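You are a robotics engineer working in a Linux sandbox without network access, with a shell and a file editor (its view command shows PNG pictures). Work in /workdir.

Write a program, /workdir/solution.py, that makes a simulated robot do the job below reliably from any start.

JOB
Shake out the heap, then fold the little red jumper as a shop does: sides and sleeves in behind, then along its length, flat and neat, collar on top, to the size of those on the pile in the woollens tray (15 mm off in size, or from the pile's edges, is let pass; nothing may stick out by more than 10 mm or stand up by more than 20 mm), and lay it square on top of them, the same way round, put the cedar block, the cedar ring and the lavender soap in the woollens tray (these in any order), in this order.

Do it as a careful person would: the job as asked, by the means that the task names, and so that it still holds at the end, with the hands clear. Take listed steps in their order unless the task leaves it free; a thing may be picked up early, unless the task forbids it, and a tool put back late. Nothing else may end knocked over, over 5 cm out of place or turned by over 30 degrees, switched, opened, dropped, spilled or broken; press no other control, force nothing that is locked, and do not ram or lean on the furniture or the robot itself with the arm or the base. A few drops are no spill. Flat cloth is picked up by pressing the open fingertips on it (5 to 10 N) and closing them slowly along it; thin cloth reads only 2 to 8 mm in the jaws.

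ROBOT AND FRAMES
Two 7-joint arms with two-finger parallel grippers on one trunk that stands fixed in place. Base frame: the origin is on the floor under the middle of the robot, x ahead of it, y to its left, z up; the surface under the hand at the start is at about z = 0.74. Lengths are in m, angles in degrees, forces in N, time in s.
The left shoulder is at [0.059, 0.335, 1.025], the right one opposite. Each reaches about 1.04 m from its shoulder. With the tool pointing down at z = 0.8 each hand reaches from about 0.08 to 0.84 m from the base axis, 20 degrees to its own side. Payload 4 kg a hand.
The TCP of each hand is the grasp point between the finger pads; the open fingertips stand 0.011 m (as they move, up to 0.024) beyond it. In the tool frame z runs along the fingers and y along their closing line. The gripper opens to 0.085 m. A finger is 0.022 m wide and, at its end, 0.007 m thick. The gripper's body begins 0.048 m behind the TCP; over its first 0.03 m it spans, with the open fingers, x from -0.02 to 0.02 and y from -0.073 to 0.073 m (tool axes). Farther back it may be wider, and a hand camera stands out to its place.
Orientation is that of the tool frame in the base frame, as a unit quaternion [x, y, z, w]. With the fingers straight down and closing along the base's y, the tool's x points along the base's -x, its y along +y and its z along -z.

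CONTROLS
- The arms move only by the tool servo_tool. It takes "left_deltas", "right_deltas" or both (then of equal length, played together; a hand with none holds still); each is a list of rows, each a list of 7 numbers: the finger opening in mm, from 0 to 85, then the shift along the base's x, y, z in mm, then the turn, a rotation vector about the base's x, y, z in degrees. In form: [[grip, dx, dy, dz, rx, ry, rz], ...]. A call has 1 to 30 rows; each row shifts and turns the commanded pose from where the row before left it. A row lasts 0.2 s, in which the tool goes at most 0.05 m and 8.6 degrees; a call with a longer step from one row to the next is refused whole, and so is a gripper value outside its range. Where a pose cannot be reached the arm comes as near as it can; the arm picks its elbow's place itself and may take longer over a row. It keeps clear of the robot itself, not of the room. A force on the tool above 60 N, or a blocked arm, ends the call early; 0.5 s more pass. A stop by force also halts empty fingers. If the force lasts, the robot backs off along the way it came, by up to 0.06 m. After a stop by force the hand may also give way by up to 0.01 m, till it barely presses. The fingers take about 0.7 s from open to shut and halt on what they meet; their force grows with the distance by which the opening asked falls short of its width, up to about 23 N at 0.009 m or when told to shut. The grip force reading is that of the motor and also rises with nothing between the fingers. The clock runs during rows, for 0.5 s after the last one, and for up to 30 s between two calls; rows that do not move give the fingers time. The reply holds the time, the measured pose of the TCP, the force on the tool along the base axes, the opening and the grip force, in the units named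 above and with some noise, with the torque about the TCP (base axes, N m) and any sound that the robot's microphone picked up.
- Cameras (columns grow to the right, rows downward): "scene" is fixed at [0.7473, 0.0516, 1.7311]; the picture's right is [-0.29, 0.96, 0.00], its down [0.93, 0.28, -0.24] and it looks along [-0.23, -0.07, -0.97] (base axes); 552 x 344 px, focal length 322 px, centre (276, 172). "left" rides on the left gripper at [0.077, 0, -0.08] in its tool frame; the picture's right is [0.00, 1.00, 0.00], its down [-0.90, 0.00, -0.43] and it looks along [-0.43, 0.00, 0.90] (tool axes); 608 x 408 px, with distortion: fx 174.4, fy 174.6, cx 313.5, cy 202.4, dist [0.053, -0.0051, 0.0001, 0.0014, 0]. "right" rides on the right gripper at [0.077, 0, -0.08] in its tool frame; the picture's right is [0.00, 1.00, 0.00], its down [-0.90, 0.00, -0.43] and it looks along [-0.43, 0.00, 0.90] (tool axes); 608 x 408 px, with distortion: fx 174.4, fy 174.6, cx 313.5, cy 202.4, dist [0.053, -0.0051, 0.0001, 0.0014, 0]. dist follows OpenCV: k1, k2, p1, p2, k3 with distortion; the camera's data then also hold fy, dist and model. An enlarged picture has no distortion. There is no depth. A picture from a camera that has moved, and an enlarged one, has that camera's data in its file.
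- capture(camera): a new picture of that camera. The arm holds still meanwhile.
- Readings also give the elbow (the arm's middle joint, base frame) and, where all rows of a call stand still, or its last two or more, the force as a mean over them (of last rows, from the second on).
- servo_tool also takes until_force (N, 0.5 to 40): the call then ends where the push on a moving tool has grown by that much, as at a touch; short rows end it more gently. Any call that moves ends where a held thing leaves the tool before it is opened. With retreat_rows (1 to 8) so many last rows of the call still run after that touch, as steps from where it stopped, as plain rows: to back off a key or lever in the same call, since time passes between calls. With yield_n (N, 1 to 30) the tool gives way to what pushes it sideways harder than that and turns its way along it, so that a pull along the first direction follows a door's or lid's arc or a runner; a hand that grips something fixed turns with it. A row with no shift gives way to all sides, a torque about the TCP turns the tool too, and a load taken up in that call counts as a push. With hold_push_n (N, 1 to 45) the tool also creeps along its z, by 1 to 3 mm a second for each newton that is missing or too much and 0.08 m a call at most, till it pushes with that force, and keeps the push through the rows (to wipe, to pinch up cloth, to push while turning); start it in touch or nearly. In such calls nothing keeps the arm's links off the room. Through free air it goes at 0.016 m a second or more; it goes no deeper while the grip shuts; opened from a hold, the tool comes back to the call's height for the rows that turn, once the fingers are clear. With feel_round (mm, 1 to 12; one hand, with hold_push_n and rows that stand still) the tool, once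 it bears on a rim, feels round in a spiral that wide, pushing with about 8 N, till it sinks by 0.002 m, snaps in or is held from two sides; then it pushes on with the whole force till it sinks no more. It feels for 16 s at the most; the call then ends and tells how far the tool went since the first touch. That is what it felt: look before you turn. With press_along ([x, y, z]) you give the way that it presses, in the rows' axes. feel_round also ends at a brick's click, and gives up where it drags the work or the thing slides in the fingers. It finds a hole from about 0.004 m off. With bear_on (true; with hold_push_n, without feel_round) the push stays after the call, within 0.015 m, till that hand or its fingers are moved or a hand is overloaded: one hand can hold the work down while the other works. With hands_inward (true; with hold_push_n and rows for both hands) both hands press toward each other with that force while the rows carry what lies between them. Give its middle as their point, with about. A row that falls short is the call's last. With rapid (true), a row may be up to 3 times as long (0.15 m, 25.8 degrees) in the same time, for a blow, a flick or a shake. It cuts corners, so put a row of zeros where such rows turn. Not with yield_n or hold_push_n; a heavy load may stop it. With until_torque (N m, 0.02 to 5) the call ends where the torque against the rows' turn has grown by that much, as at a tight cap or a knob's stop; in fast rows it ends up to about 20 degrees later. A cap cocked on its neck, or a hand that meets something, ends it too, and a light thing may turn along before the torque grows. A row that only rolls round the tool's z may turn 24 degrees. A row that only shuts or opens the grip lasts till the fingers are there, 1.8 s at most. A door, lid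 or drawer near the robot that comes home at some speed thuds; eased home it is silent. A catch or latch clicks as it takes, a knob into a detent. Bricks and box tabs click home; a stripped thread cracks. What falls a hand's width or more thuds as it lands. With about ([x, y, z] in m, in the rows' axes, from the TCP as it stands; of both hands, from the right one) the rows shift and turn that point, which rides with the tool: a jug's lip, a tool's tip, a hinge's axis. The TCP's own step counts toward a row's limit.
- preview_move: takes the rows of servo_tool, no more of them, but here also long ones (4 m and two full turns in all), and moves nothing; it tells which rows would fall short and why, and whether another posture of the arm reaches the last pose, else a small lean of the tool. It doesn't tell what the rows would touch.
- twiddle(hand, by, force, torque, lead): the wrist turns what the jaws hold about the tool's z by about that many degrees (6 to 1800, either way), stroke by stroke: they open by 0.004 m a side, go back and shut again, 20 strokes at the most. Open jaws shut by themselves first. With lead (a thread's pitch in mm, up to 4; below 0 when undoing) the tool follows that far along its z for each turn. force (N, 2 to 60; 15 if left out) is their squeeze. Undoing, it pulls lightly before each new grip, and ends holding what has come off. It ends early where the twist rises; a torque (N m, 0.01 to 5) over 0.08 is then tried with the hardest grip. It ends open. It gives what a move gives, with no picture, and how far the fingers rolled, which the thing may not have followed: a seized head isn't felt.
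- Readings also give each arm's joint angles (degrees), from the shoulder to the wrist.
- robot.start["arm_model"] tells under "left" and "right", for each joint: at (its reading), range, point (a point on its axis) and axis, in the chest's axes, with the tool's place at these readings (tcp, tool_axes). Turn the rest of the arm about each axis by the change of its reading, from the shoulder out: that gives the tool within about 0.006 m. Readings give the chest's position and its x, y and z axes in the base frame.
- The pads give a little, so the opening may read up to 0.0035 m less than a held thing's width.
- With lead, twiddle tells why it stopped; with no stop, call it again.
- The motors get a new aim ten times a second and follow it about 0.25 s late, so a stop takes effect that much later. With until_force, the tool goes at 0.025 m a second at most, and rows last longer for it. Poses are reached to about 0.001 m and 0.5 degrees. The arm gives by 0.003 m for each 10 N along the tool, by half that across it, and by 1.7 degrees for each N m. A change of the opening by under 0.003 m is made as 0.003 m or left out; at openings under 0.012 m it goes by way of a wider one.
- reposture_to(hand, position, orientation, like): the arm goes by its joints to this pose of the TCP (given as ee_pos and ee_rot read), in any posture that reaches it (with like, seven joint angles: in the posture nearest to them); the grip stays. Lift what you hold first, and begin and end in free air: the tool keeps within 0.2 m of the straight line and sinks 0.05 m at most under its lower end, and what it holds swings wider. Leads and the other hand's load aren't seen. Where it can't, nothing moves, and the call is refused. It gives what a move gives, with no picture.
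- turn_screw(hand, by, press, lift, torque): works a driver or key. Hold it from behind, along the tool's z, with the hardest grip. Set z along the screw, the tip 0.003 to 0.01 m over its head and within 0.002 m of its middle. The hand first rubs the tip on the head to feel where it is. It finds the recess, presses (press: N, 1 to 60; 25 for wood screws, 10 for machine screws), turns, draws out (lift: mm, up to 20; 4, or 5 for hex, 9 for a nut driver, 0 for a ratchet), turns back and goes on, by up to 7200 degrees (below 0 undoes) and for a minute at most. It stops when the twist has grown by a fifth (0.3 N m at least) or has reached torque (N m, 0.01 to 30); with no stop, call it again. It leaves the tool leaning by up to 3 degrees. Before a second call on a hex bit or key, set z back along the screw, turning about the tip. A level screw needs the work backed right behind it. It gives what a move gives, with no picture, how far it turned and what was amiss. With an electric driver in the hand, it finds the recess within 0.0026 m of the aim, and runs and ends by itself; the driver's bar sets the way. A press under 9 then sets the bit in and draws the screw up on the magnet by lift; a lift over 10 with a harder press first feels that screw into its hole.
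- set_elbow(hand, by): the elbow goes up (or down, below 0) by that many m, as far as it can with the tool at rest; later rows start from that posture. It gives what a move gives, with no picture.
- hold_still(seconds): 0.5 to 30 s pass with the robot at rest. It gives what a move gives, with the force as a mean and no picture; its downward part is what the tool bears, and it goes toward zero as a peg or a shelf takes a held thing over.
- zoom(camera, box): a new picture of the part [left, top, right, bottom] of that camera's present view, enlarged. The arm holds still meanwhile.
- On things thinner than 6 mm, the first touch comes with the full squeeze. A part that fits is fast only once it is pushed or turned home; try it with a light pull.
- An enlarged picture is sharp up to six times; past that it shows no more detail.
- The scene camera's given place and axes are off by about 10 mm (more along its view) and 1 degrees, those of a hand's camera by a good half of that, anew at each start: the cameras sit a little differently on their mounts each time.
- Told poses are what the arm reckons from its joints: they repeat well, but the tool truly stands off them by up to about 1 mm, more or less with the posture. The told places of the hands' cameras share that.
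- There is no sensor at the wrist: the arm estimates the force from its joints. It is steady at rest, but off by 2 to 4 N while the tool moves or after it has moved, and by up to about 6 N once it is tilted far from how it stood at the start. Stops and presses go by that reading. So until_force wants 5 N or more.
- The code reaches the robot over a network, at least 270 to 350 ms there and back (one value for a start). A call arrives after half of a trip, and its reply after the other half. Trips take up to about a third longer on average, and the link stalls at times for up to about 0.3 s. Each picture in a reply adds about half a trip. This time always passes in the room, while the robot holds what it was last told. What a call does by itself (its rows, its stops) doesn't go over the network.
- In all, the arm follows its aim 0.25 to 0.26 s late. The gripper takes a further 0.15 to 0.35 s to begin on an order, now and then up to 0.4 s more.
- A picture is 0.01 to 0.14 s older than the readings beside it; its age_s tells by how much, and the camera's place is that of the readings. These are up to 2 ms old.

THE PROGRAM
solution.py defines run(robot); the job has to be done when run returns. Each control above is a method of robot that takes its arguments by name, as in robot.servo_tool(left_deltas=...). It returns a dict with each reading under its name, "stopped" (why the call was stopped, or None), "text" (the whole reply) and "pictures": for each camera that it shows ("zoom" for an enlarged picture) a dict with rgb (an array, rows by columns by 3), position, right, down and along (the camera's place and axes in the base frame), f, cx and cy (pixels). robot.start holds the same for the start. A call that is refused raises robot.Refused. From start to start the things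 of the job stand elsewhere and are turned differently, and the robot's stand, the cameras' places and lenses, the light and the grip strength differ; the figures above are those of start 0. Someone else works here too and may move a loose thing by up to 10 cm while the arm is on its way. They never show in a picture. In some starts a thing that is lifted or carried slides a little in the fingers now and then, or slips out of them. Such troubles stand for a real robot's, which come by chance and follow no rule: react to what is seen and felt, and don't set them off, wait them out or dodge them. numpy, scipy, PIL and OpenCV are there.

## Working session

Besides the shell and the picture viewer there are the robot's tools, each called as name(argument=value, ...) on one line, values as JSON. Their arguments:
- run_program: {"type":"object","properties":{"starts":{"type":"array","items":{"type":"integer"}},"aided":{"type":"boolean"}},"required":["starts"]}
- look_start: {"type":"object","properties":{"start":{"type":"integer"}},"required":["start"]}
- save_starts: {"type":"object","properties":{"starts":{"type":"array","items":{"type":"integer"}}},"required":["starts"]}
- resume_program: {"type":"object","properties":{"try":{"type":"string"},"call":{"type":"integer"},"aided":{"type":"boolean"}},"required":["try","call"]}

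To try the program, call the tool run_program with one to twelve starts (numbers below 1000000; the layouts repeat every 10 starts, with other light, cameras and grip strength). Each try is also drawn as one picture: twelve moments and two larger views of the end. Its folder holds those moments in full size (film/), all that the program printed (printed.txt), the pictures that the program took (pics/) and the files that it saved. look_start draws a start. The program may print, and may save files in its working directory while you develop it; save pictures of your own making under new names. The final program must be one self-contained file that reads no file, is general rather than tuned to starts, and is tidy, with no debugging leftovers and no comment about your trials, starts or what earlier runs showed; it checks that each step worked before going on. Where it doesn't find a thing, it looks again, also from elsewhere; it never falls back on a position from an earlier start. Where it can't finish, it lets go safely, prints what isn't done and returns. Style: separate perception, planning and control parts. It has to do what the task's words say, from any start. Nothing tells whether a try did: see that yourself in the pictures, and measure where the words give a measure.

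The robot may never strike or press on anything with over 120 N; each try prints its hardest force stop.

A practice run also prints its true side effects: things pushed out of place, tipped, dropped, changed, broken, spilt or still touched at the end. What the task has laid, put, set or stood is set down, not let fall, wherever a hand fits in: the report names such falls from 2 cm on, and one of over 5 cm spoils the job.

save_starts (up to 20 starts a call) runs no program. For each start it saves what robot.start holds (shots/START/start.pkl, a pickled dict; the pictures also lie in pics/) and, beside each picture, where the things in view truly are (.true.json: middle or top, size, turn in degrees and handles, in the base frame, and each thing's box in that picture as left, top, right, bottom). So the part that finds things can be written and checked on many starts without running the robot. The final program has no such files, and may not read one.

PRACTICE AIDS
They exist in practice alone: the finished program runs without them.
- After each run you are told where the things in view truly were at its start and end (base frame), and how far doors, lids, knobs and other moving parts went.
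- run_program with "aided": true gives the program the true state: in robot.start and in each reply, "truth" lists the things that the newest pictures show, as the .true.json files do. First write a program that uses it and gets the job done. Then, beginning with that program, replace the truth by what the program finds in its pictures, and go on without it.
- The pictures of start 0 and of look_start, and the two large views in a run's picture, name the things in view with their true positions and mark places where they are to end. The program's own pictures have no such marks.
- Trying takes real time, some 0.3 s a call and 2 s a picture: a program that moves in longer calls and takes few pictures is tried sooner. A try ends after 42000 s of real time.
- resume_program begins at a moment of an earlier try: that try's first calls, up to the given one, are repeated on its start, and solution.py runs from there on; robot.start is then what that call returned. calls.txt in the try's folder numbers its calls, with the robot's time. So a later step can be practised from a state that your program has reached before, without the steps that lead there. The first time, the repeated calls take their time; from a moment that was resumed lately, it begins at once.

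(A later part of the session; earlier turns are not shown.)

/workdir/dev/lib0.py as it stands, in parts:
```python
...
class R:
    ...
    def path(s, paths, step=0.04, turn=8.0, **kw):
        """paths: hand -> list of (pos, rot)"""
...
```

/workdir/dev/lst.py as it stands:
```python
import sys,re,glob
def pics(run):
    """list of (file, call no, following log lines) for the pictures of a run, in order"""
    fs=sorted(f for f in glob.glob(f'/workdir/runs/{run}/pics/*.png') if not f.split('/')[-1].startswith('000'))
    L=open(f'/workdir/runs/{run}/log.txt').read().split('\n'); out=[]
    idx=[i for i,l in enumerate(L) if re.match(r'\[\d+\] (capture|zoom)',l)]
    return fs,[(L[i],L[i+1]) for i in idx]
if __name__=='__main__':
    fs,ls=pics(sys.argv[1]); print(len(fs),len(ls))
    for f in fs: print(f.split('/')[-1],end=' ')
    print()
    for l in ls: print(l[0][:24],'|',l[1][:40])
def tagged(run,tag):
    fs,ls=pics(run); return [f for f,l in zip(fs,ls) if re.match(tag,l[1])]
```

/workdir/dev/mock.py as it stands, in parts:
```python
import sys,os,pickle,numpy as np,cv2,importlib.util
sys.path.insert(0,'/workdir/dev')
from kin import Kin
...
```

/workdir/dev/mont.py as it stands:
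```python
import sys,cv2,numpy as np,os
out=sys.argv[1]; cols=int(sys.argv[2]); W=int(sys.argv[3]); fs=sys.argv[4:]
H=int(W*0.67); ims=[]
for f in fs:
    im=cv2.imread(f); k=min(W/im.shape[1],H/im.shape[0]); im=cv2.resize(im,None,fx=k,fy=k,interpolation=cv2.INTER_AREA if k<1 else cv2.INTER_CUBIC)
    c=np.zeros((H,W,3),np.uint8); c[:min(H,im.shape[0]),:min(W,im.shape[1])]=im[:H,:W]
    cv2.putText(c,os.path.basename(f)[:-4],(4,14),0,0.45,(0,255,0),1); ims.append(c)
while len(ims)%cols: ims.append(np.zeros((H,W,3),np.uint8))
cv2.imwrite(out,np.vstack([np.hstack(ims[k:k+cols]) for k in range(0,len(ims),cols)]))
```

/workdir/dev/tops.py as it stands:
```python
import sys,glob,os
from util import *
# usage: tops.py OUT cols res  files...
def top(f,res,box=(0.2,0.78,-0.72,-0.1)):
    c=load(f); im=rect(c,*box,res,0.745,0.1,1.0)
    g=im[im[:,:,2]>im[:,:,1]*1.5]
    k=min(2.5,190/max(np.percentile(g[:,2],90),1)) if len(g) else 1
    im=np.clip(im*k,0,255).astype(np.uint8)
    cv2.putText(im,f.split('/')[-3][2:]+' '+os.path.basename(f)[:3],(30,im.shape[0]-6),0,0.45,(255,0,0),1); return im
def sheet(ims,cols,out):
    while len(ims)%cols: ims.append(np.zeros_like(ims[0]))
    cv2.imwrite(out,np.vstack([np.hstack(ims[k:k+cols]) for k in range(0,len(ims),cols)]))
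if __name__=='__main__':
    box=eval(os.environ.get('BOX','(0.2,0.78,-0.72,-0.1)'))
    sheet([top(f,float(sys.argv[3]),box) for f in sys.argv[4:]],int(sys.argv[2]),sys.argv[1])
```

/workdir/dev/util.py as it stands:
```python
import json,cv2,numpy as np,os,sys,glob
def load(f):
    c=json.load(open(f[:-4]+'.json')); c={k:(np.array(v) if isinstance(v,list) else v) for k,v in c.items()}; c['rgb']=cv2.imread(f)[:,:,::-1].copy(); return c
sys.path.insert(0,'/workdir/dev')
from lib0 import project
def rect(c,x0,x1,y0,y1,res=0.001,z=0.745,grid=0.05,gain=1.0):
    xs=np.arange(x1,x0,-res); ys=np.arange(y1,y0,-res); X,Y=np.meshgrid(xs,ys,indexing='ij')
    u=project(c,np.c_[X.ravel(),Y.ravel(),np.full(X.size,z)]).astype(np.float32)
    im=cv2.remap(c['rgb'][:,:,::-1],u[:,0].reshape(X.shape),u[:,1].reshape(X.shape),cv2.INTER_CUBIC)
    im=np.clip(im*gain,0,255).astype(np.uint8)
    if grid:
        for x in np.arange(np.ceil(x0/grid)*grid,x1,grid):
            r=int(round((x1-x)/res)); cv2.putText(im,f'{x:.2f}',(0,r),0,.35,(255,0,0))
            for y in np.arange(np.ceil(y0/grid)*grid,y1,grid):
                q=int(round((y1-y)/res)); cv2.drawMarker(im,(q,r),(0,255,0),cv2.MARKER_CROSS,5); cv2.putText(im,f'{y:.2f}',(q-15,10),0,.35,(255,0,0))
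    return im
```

View /tmp/a.png

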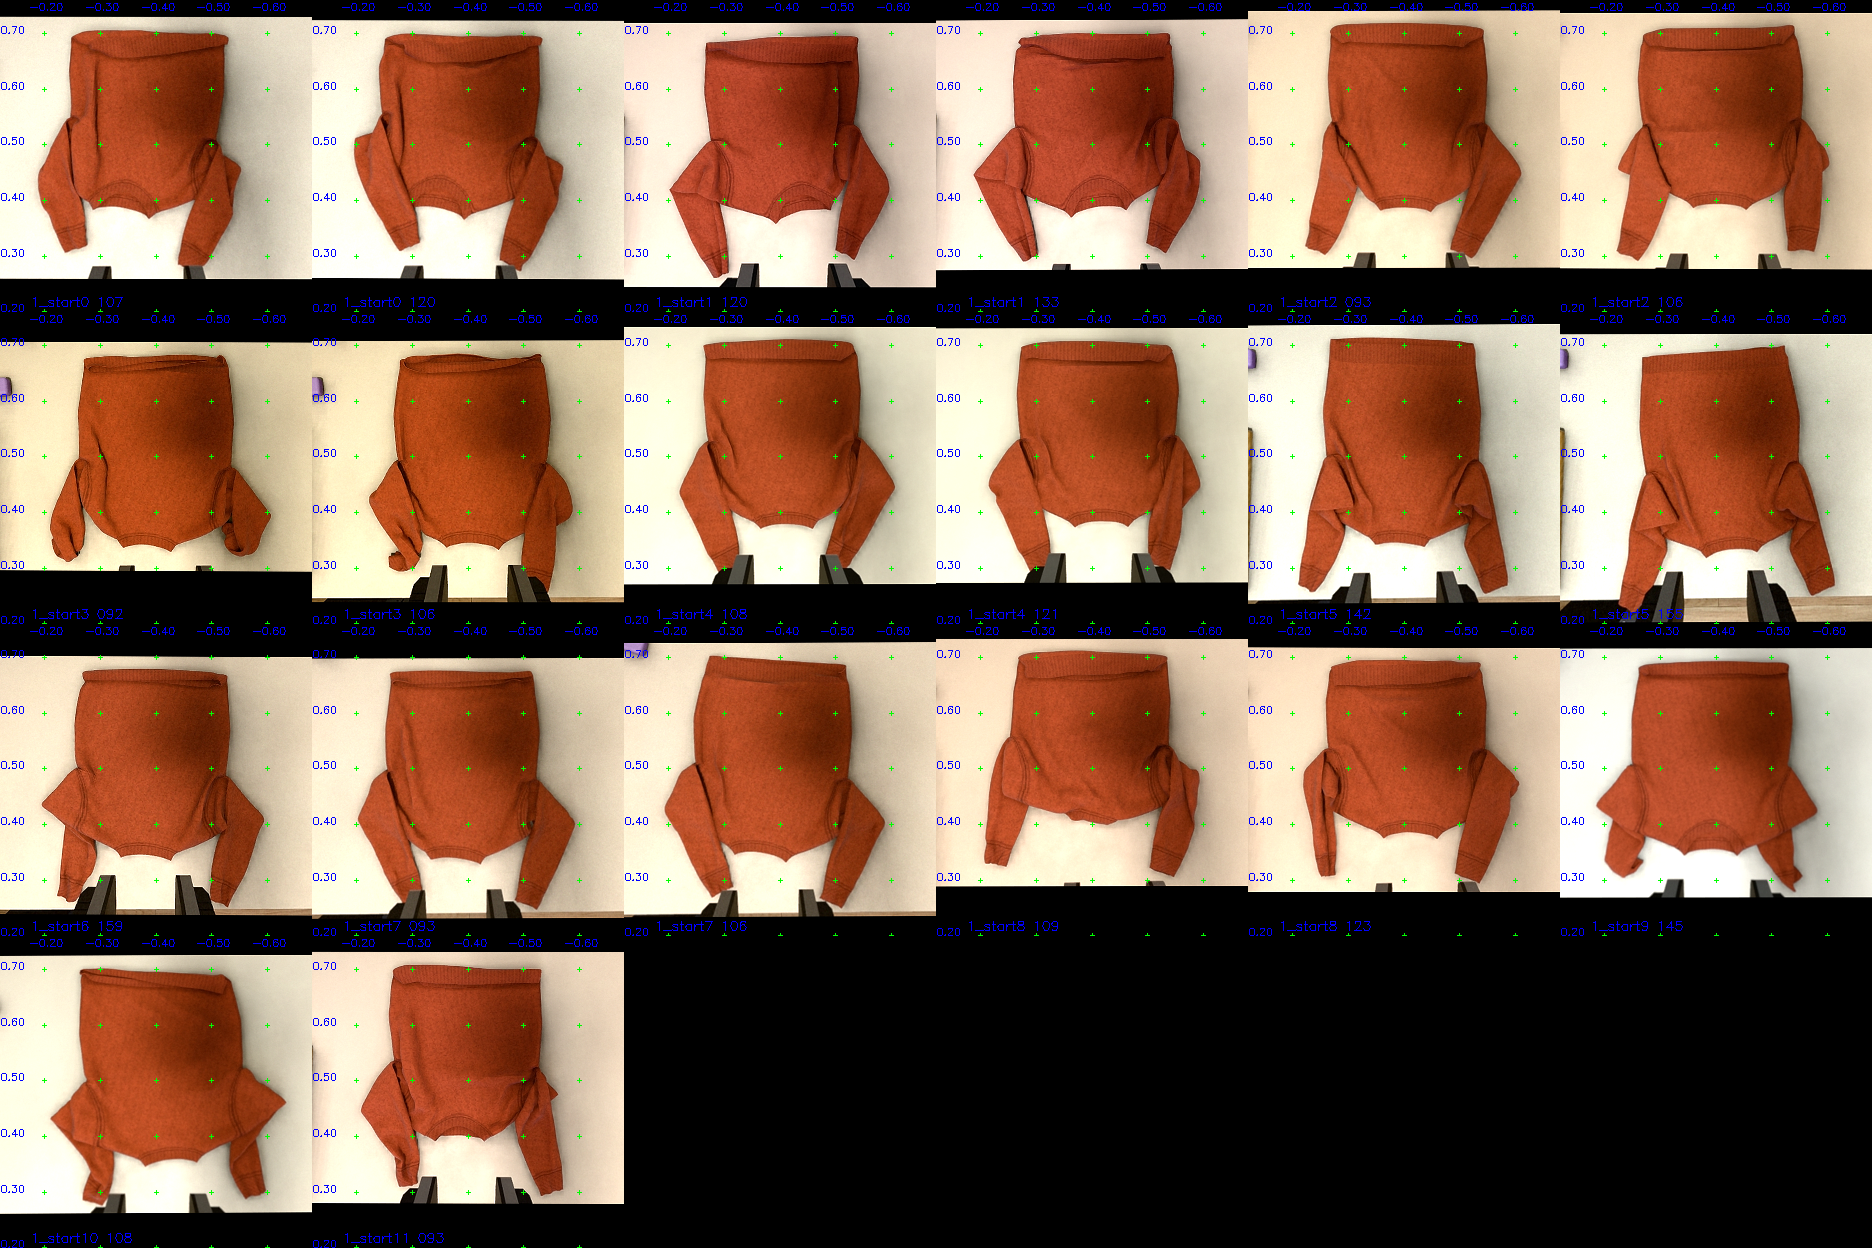

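View /tmp/b.png

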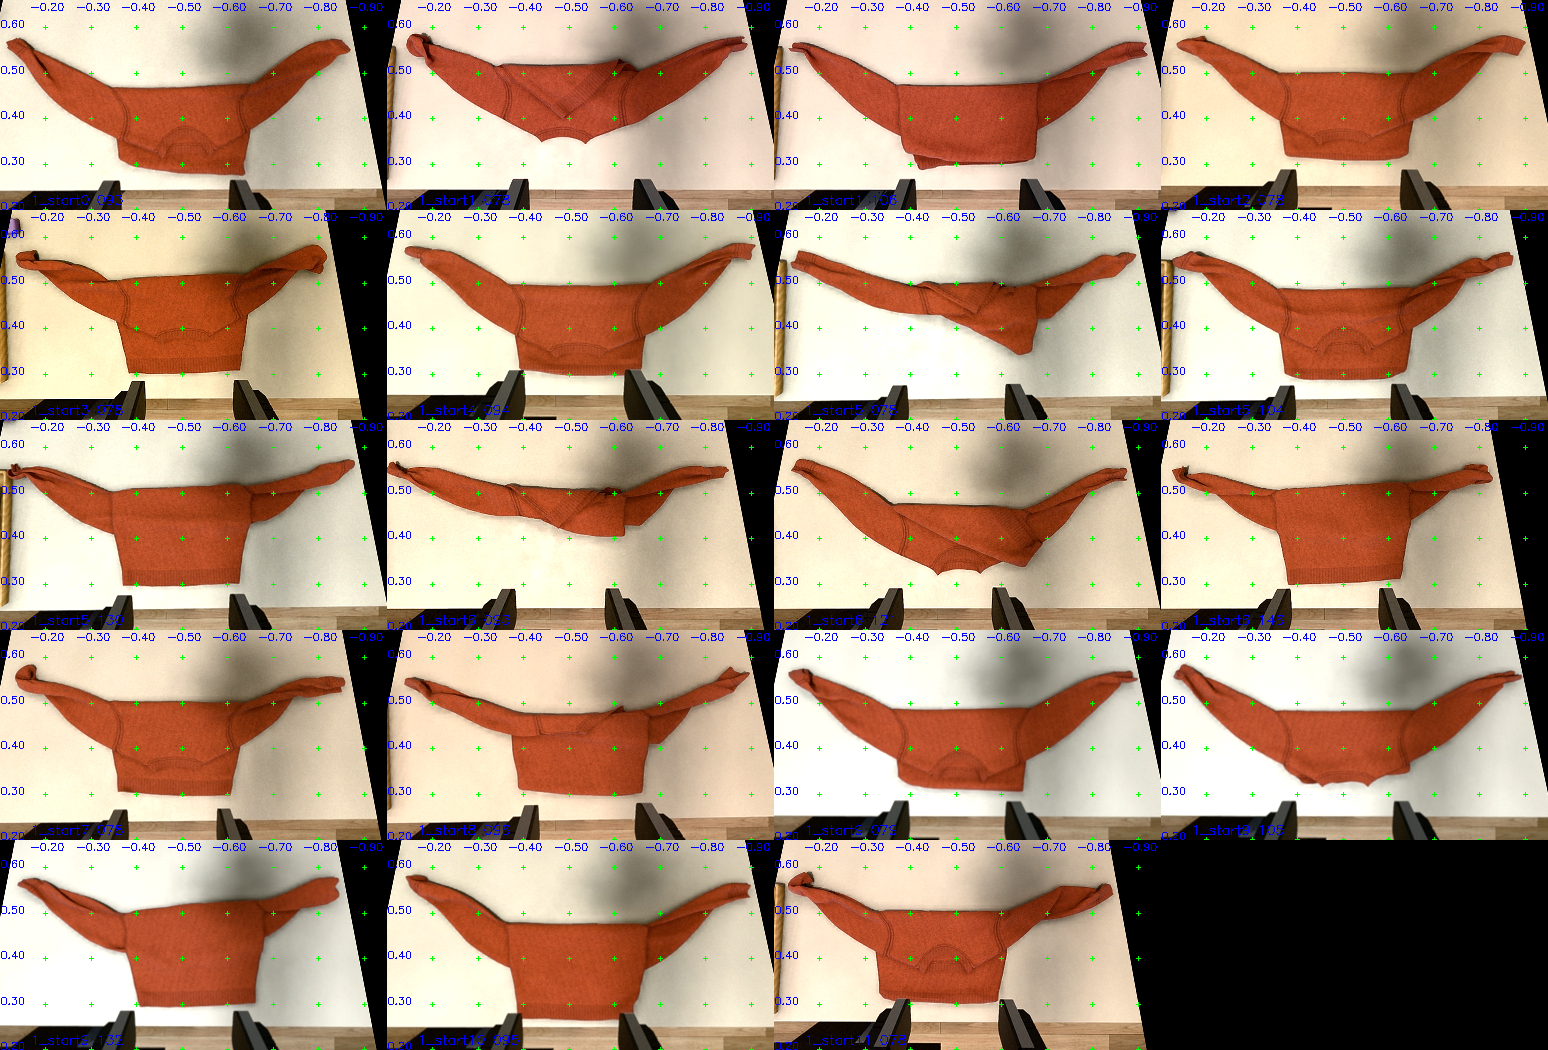

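```bash
cd /workdir/dev; cat > seq.py <<'E'
import sys; sys.path.insert(0,'/workdir/dev')
from lst import *; from tops import *
def seq(run,after=r'hem \(Frame\(origin=array\(\[ 0\.[67]',res=0.002,box=(0.24,0.76,-0.72,-0.1),scene=True):
    fs,ls=pics(run); i0=max(i for i,l in enumerate(ls) if re.match(after,l[1])); out=[]
    for f,l in list(zip(fs,ls))[i0:]:
        if 'zoom right' in l[0] or (scene and 'zoom scene' in l[0]):
            im=top(f,res,box); cv2.putText(im,l[1][:22],(150,im.shape[0]-6),0,0.4,(0,160,0),1); out.append(im)
    return out
if __name__=='__main__':
    ims=[]
    for r in sys.argv[3:]:
        ims+=seq(r)
        while len(ims)%int(sys.argv[2]): ims.append(np.zeros_like(ims[0]))
    sheet(ims,int(sys.argv[2]),sys.argv[1])
E
python3 seq.py /tmp/a.png 6 011_start2 011_start3;  python3 seq.py /tmp/b.png 6 011_start6 011_start7; python3 seq.py /tmp/c.png 6 011_start10 011_start0; for k in 2 3 6 7 10; do grep "fold variant" ../runs/011_start$k/log.txt; done
```

```text
fold variant False False 0.19 0.16 0.225
fold variant True False 0.15 0.13 0.225
fold variant False False 0.15 0.16 0.25
fold variant True False 0.17 0.16 0.25
fold variant False False 0.17 0.13 0.25
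```

View /tmp/a.png

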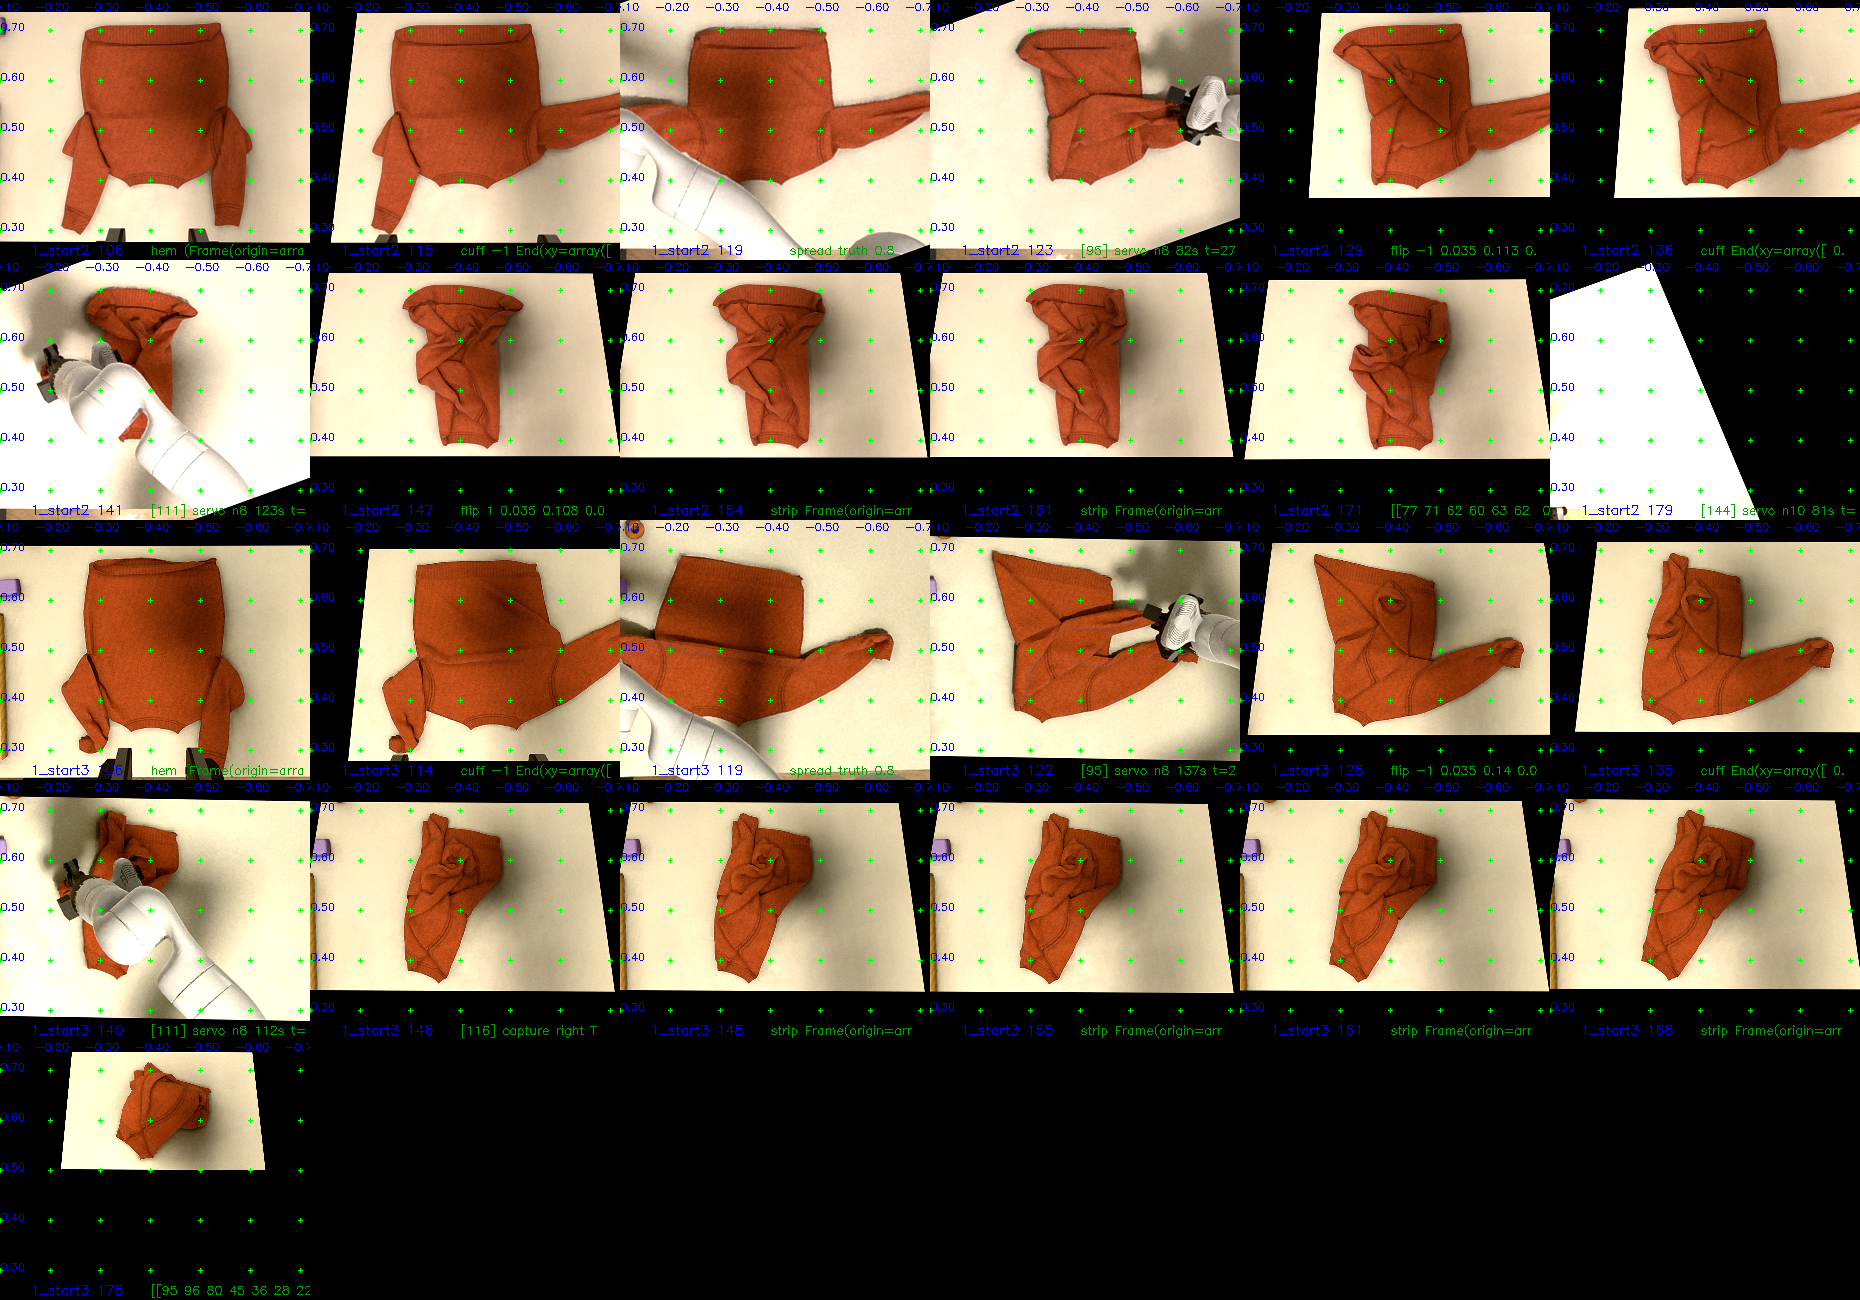

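View /tmp/b.png

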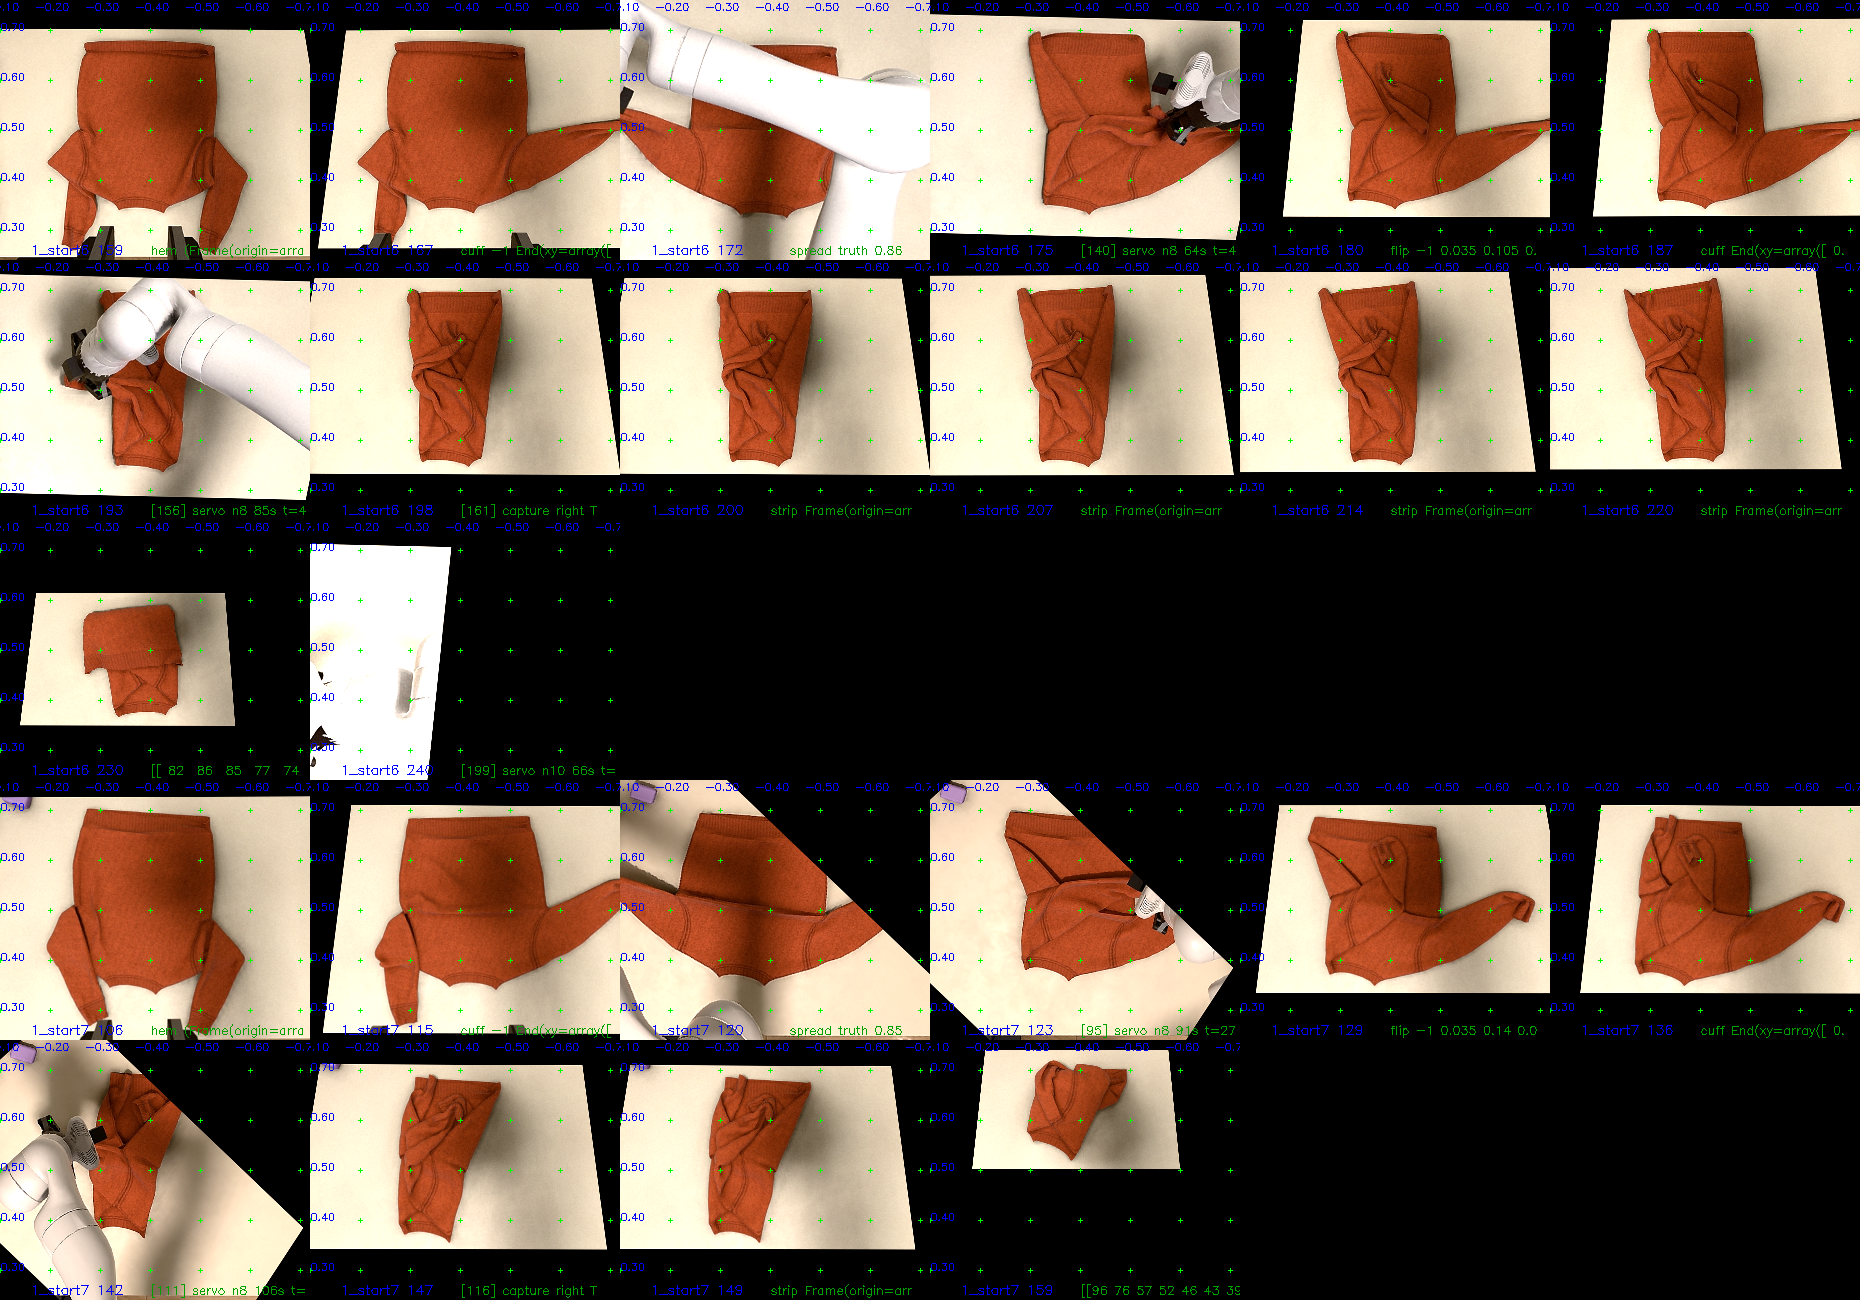

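View /tmp/c.png

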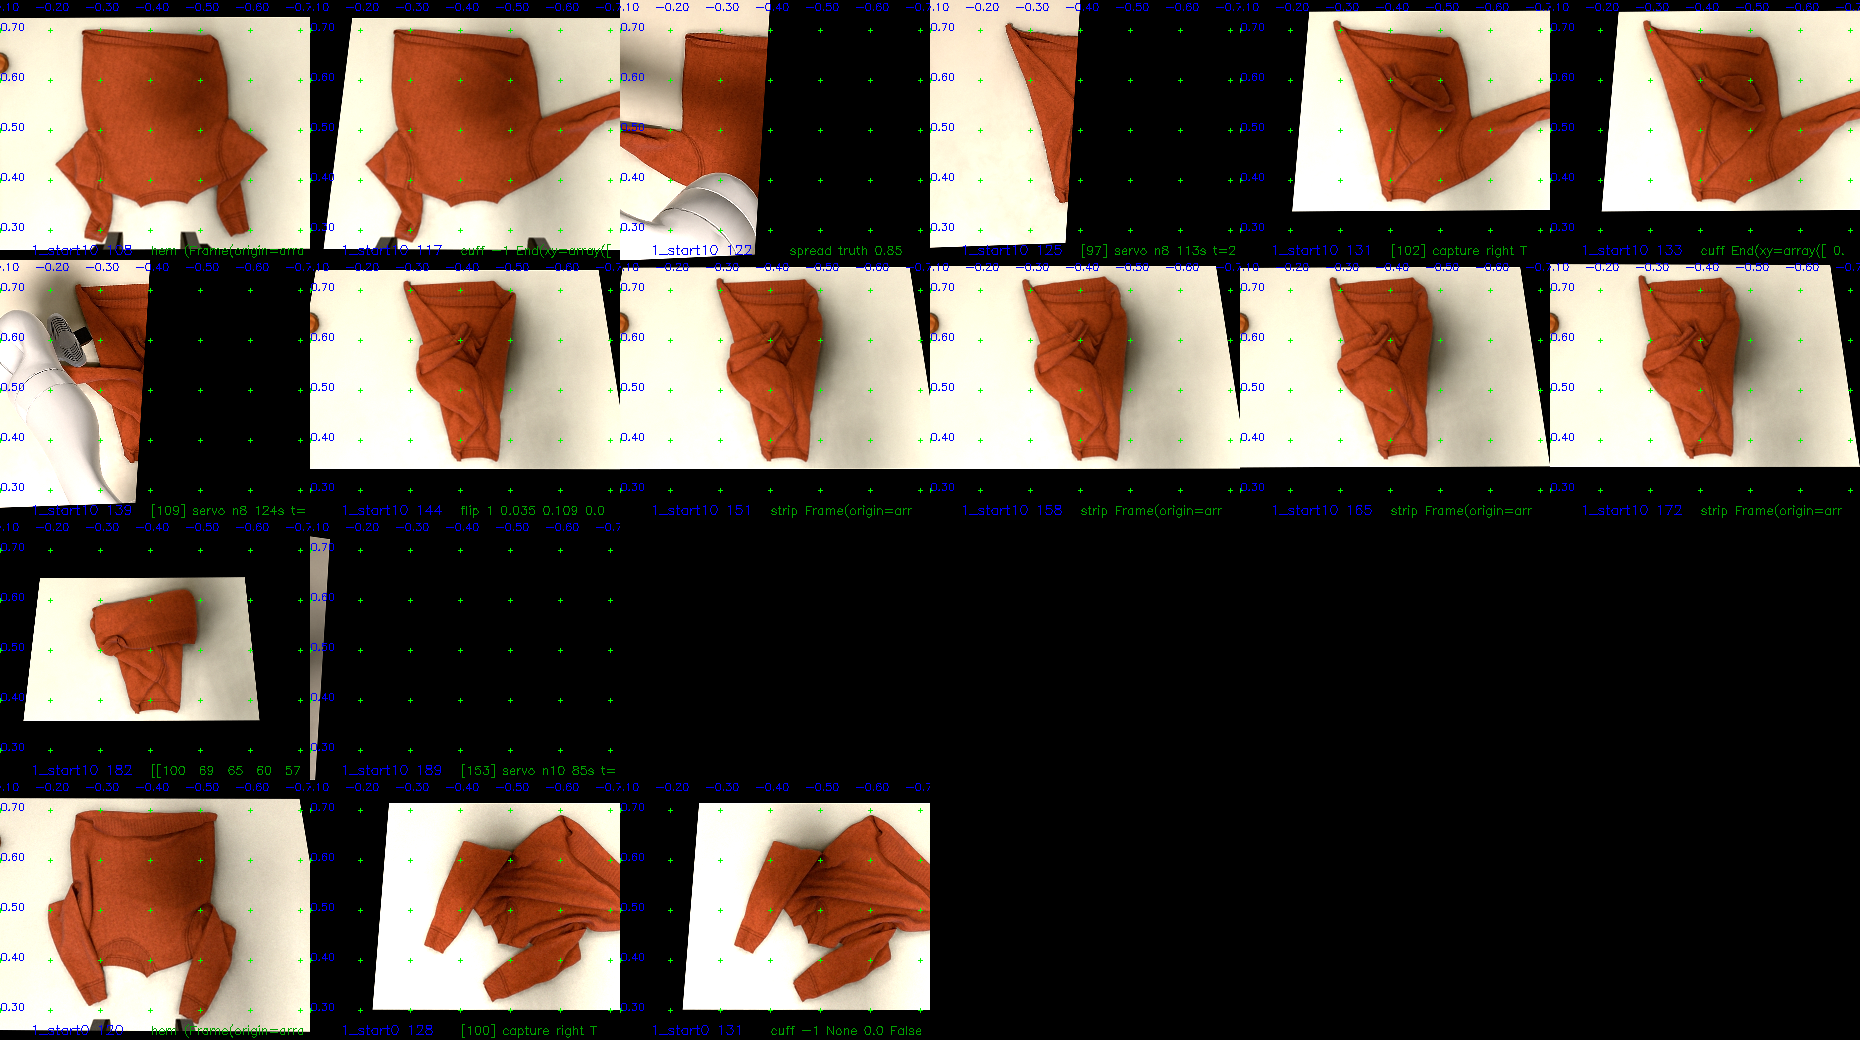

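```bash
which gcc g++ cc clang tcc rustc go as ld node java gfortran make luajit; python3 --version; python3 -m pip list 2>/dev/null; lscpu | grep -E "Model name|Flags|MHz" | cut -c1-900
```

```text
Python 3.13.15which: no gcc in (/usr/local/sbin:/usr/local/bin:/usr/sbin:/usr/bin:/sbin:/bin)
which: no g++ in (/usr/local/sbin:/usr/local/bin:/usr/sbin:/usr/bin:/sbin:/bin)
which: no cc in (/usr/local/sbin:/usr/local/bin:/usr/sbin:/usr/bin:/sbin:/bin)
which: no clang in (/usr/local/sbin:/usr/local/bin:/usr/sbin:/usr/bin:/sbin:/bin)
which: no tcc in (/usr/local/sbin:/usr/local/bin:/usr/sbin:/usr/bin:/sbin:/bin)
which: no rustc in (/usr/local/sbin:/usr/local/bin:/usr/sbin:/usr/bin:/sbin:/bin)
which: no go in (/usr/local/sbin:/usr/local/bin:/usr/sbin:/usr/bin:/sbin:/bin)
which: no as in (/usr/local/sbin:/usr/local/bin:/usr/sbin:/usr/bin:/sbin:/bin)
which: no ld in (/usr/local/sbin:/usr/local/bin:/usr/sbin:/usr/bin:/sbin:/bin)
which: no node in (/usr/local/sbin:/usr/local/bin:/usr/sbin:/usr/bin:/sbin:/bin)
which: no java in (/usr/local/sbin:/usr/local/bin:/usr/sbin:/usr/bin:/sbin:/bin)
which: no gfortran in (/usr/local/sbin:/usr/local/bin:/usr/sbin:/usr/bin:/sbin:/bin)
which: no make in (/usr/local/sbin:/usr/local/bin:/usr/sbin:/usr/bin:/sbin:/bin)
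which: no luajit in (/usr/local/sbin:/usr/local/bin:/usr/sbin:/usr/bin:/sbin:/bin)
bash: lscpu: command not found
```

```bash
cd /workdir/runs; python3 ../dev/mont.py /tmp/a.png 2 900 011_start6/pics/180_zoom.png 011_start7/pics/136_zoom.png 011_start10/pics/131_zoom.png 011_start6/pics/230_zoom.png; for k in 2 6 7; do grep -E "capture right T|^flip|^cuff|^\[\[|^ \[" 011_start$k/log.txt | sed -n '12,$p' | sed -E 's/.*capture right T \[\[.*\]\] \[[^]]*\]/T/' | cut -c1-130 | tr '\n' '|' | cut -c1-1800; echo; done
```

```text
cuff 1 End(xy=array([ 0.325, -0.542]), angle=173.93520750851368, width=np.float64(0.053157037742633445)) 0.1734921385901383 False|T 0.78 0.766|cuff -1 End(xy=array([ 0.315, -0.242]), angle=164.27766347799516, width=np.float64(0.05130618826187193)) 0.17305508156401103 False|T 0.55 0.773|flip -1 0.035 0.113 0.088|T 0.56 0.773|cuff End(xy=array([ 0.555, -0.775]), angle=-80.30220386384497, width=np.float64(0.024199891434178354)) 0.2261728077797241|T 0.33 0.787|flip 1 0.035 0.108 0.088|T 0.33 0.786|[[ 74  97 105 106 109 109 100  94  85  76  69  70  71  70  70  69  68  68  67  68  67  67  66  64  63  62  62  61  61  58   0   0]| [ 98 107 100  97  94  83  70  67  66  65  76  87  89  92  91  91  91  87  68  58  59  59  58  57  58  57  56  56  55  52   0   0]|flip 1 0.05500000000000001 0.109 0.08399999999999999|T 0.32 0.794|[[63 91 91 90 93 93 92 93 87 82 72 72 72 71 70 69 68 67 66 65 64 63 62 61 61 60 57 56 55 53  0  0]| [98 93 89 88 81 70 62 62 61 67 78 88 89 92 91 92 91 80 69 61 62 63 62 62 61 60 61 61 59 57  0  0]]|T 0.32 0.79|[[77 71 62 60 63 62  0  0]| [62 62 63 61 62 61  0  0]]|

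T 0.45 0.781|T 0.53 0.767|T 0.4 0.775|T 0.6 0.771|T 0.79 0.766|cuff 1 End(xy=array([ 0.278, -0.53 ]), angle=165.5340008168714, width=np.float64(0.046196279414155224)) 0.19868748075824536 False|T 0.81 0.765|cuff -1 End(xy=array([ 0.31, -0.26]), angle=171.05579244879448, width=np.float64(0.054276206626669016)) 0.17788059042117482 False|T 0.64 0.778|flip -1 0.035 0.105 0.088|T 0.63 0.777|cuff End(xy=array([ 0.516, -0.761]), angle=-84.83874984150991, width=np.float64(0.02579183084613646)) 0.21345391267243743|T 0.39 0.785|T 0.39 0.785|[[ 93  94  96  95  95  94  93  91  90  89  88  85  84  83  81  79  78  76  74  73  74  72  72  71  69  68  68  69  67  66  65  64]| [100  99  94  94  94  92  92  94  94  93  92  89  86  83  83  84  85  83  79  71  68  68  68  67  67  67  66  66  66  65  66  66]|flip -1 0.025 0.1 0.08399999999999999|T 0.39 0.784|[[ 86  88  88  88  88  88  88  87  87  86  85  84  83  82  82  80  79  79  77  76  76  74  74  72  71  68  66  66  66  65  63  62]| [109 107 106 106 103  99  97  97  96  93  91  88  86  82  81  81  84  81  77  71  66  66  67  67  67  67  67  67  67  67  68  68]|flip -1 0.025 0.109 0.08399999999999999|T 0.4 0.783|[[ 85  86  88  88  87  86  87  87  86  85  85  83  82  82  81  80  80  79  77  76  76  75  75  74  72  70  68  67  66  64  64  62]| [111 110 110 108 105 102 100  98  95  93  90  88  84  81  81  81  84  81  77  70  66  67  68  67  67  68  67  68  67  67  68  69]|flip -1 0.025 0.111 0.08399999999999999|T 0.39 0.783|[[ 86  87  87  88  88  87  87  86  86  85  84  83  82  81  81  80  79  78  76  75  76  75  75  74  73  70  67  66  67  65  64  62]| [106 104 104 105 105 103 101  98  96  93  90  87  84  80  81  82  84  81  77  71  66  67  67  68  67  67  67  66  67  67  68  68]|T 0.25 0.789|[[ 82  86  85  77  74  72  68  50]| [111 112 11

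cuff 1 End(xy=array([ 0.285, -0.508]), angle=161.6876649435009, width=np.float64(0.050282129857513555)) 0.21567711001978554 True|T 0.85 0.769|cuff -1 End(xy=array([ 0.302, -0.287]), angle=-173.3878338413436, width=np.float64(0.03776872901738279)) 0.21922380625133292 True|T 0.63 0.777|flip -1 0.035 0.14 0.088|T 0.59 0.776|cuff End(xy=array([ 0.516, -0.679]), angle=-86.97200725459015, width=np.float64(0.059527625758207484)) 0.13751168880390374|T 0.33 0.802|T 0.33 0.802|[[93 91 90 88 87 84 82 81 79 77 76 74 71 69 67 64 63 60 62 63 63 64 64 63 62 61 60 61 60 61  3  0]| [79 78 77 80 82 83 85 86 87 87 87 84 84 83 82 80 78 71 70 69 68 66 65 63 61 59 56 54 52 50 43  0]]|T 0.17 0.82|[[96 76 57 52 46 43 39  0]| [79 75 74 75 75 73 16  0]]|
```

View /tmp/a.png

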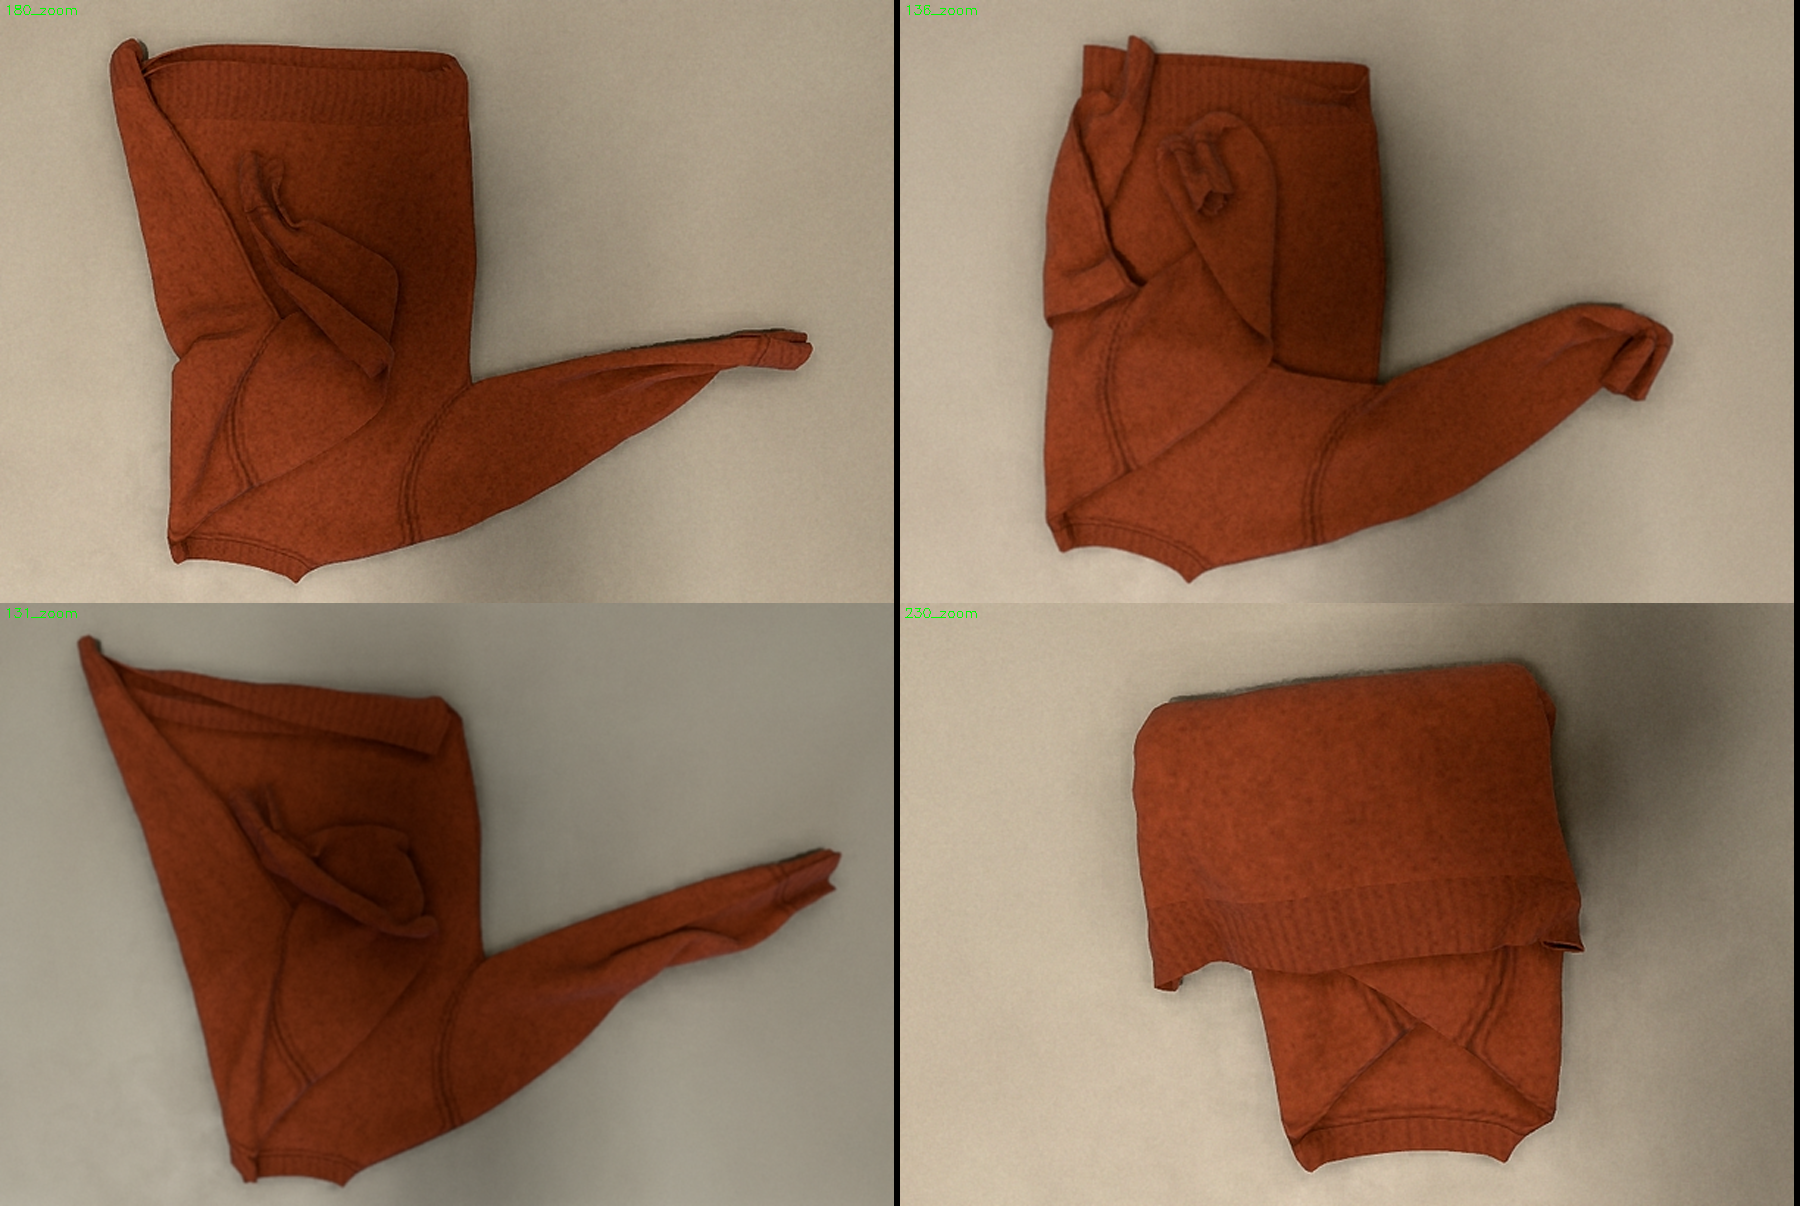

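```bash
cd /workdir/dev; BOX="(0.3,0.72,-0.82,-0.22)" python3 tops.py /tmp/a.png 2 0.0007 ../runs/011_start7/pics/115_zoom.png ../runs/011_start6/pics/167_zoom.png ../runs/011_start3/pics/114_zoom.png ../runs/011_start10/pics/117_zoom.png; grep -h -A1 "capture right T" ../runs/011_start5/log.txt | grep T | tail -3 | cut -c1-200;  grep -h "capture right T" ../runs/011_start7/log.txt | sed -n '10,13p'
```

```text
[121] capture right T [[0.24,-0.233,0.742],[0.268,-0.61,0.747],[0.397,-0.518,0.753],[0.383,-0.33,0.751]] [0.334, -0.427, 0.742] 0.8 0.778
[128] capture right T [[0.243,-0.231,0.742],[0.608,-0.816,0.744],[0.411,-0.63,0.744],[0.364,-0.338,0.762]] [0.34, -0.479, 0.742] 0.88 0.772
[134] capture right T [[0.243,-0.231,0.742],[0.608,-0.816,0.744],[0.415,-0.628,0.744],[0.364,-0.338,0.762]] [0.34, -0.479, 0.742] 0.88 0.772
[68] capture right T [[0.284,-0.322,0.748],[0.271,-0.494,0.746],[0.415,-0.52,0.741],[0.437,-0.258,0.75]] [0.349, -0.384, 0.745] 0.79 0.769
[79] capture right T [[0.296,-0.318,0.747],[0.275,-0.482,0.746],[0.405,-0.524,0.741],[0.444,-0.244,0.749]] [0.358, -0.37, 0.742] 0.84 0.766
[86] capture right T [[0.286,-0.315,0.747],[0.523,-0.741,0.754],[0.408,-0.593,0.741],[0.43,-0.287,0.747]] [0.364, -0.431, 0.742] 0.85 0.769
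[98] capture right T [[0.61,-0.413,0.758],[0.498,-0.658,0.754],[0.396,-0.497,0.742],[0.457,-0.363,0.746]] [0.382, -0.33, 0.742] 0.63 0.777
```

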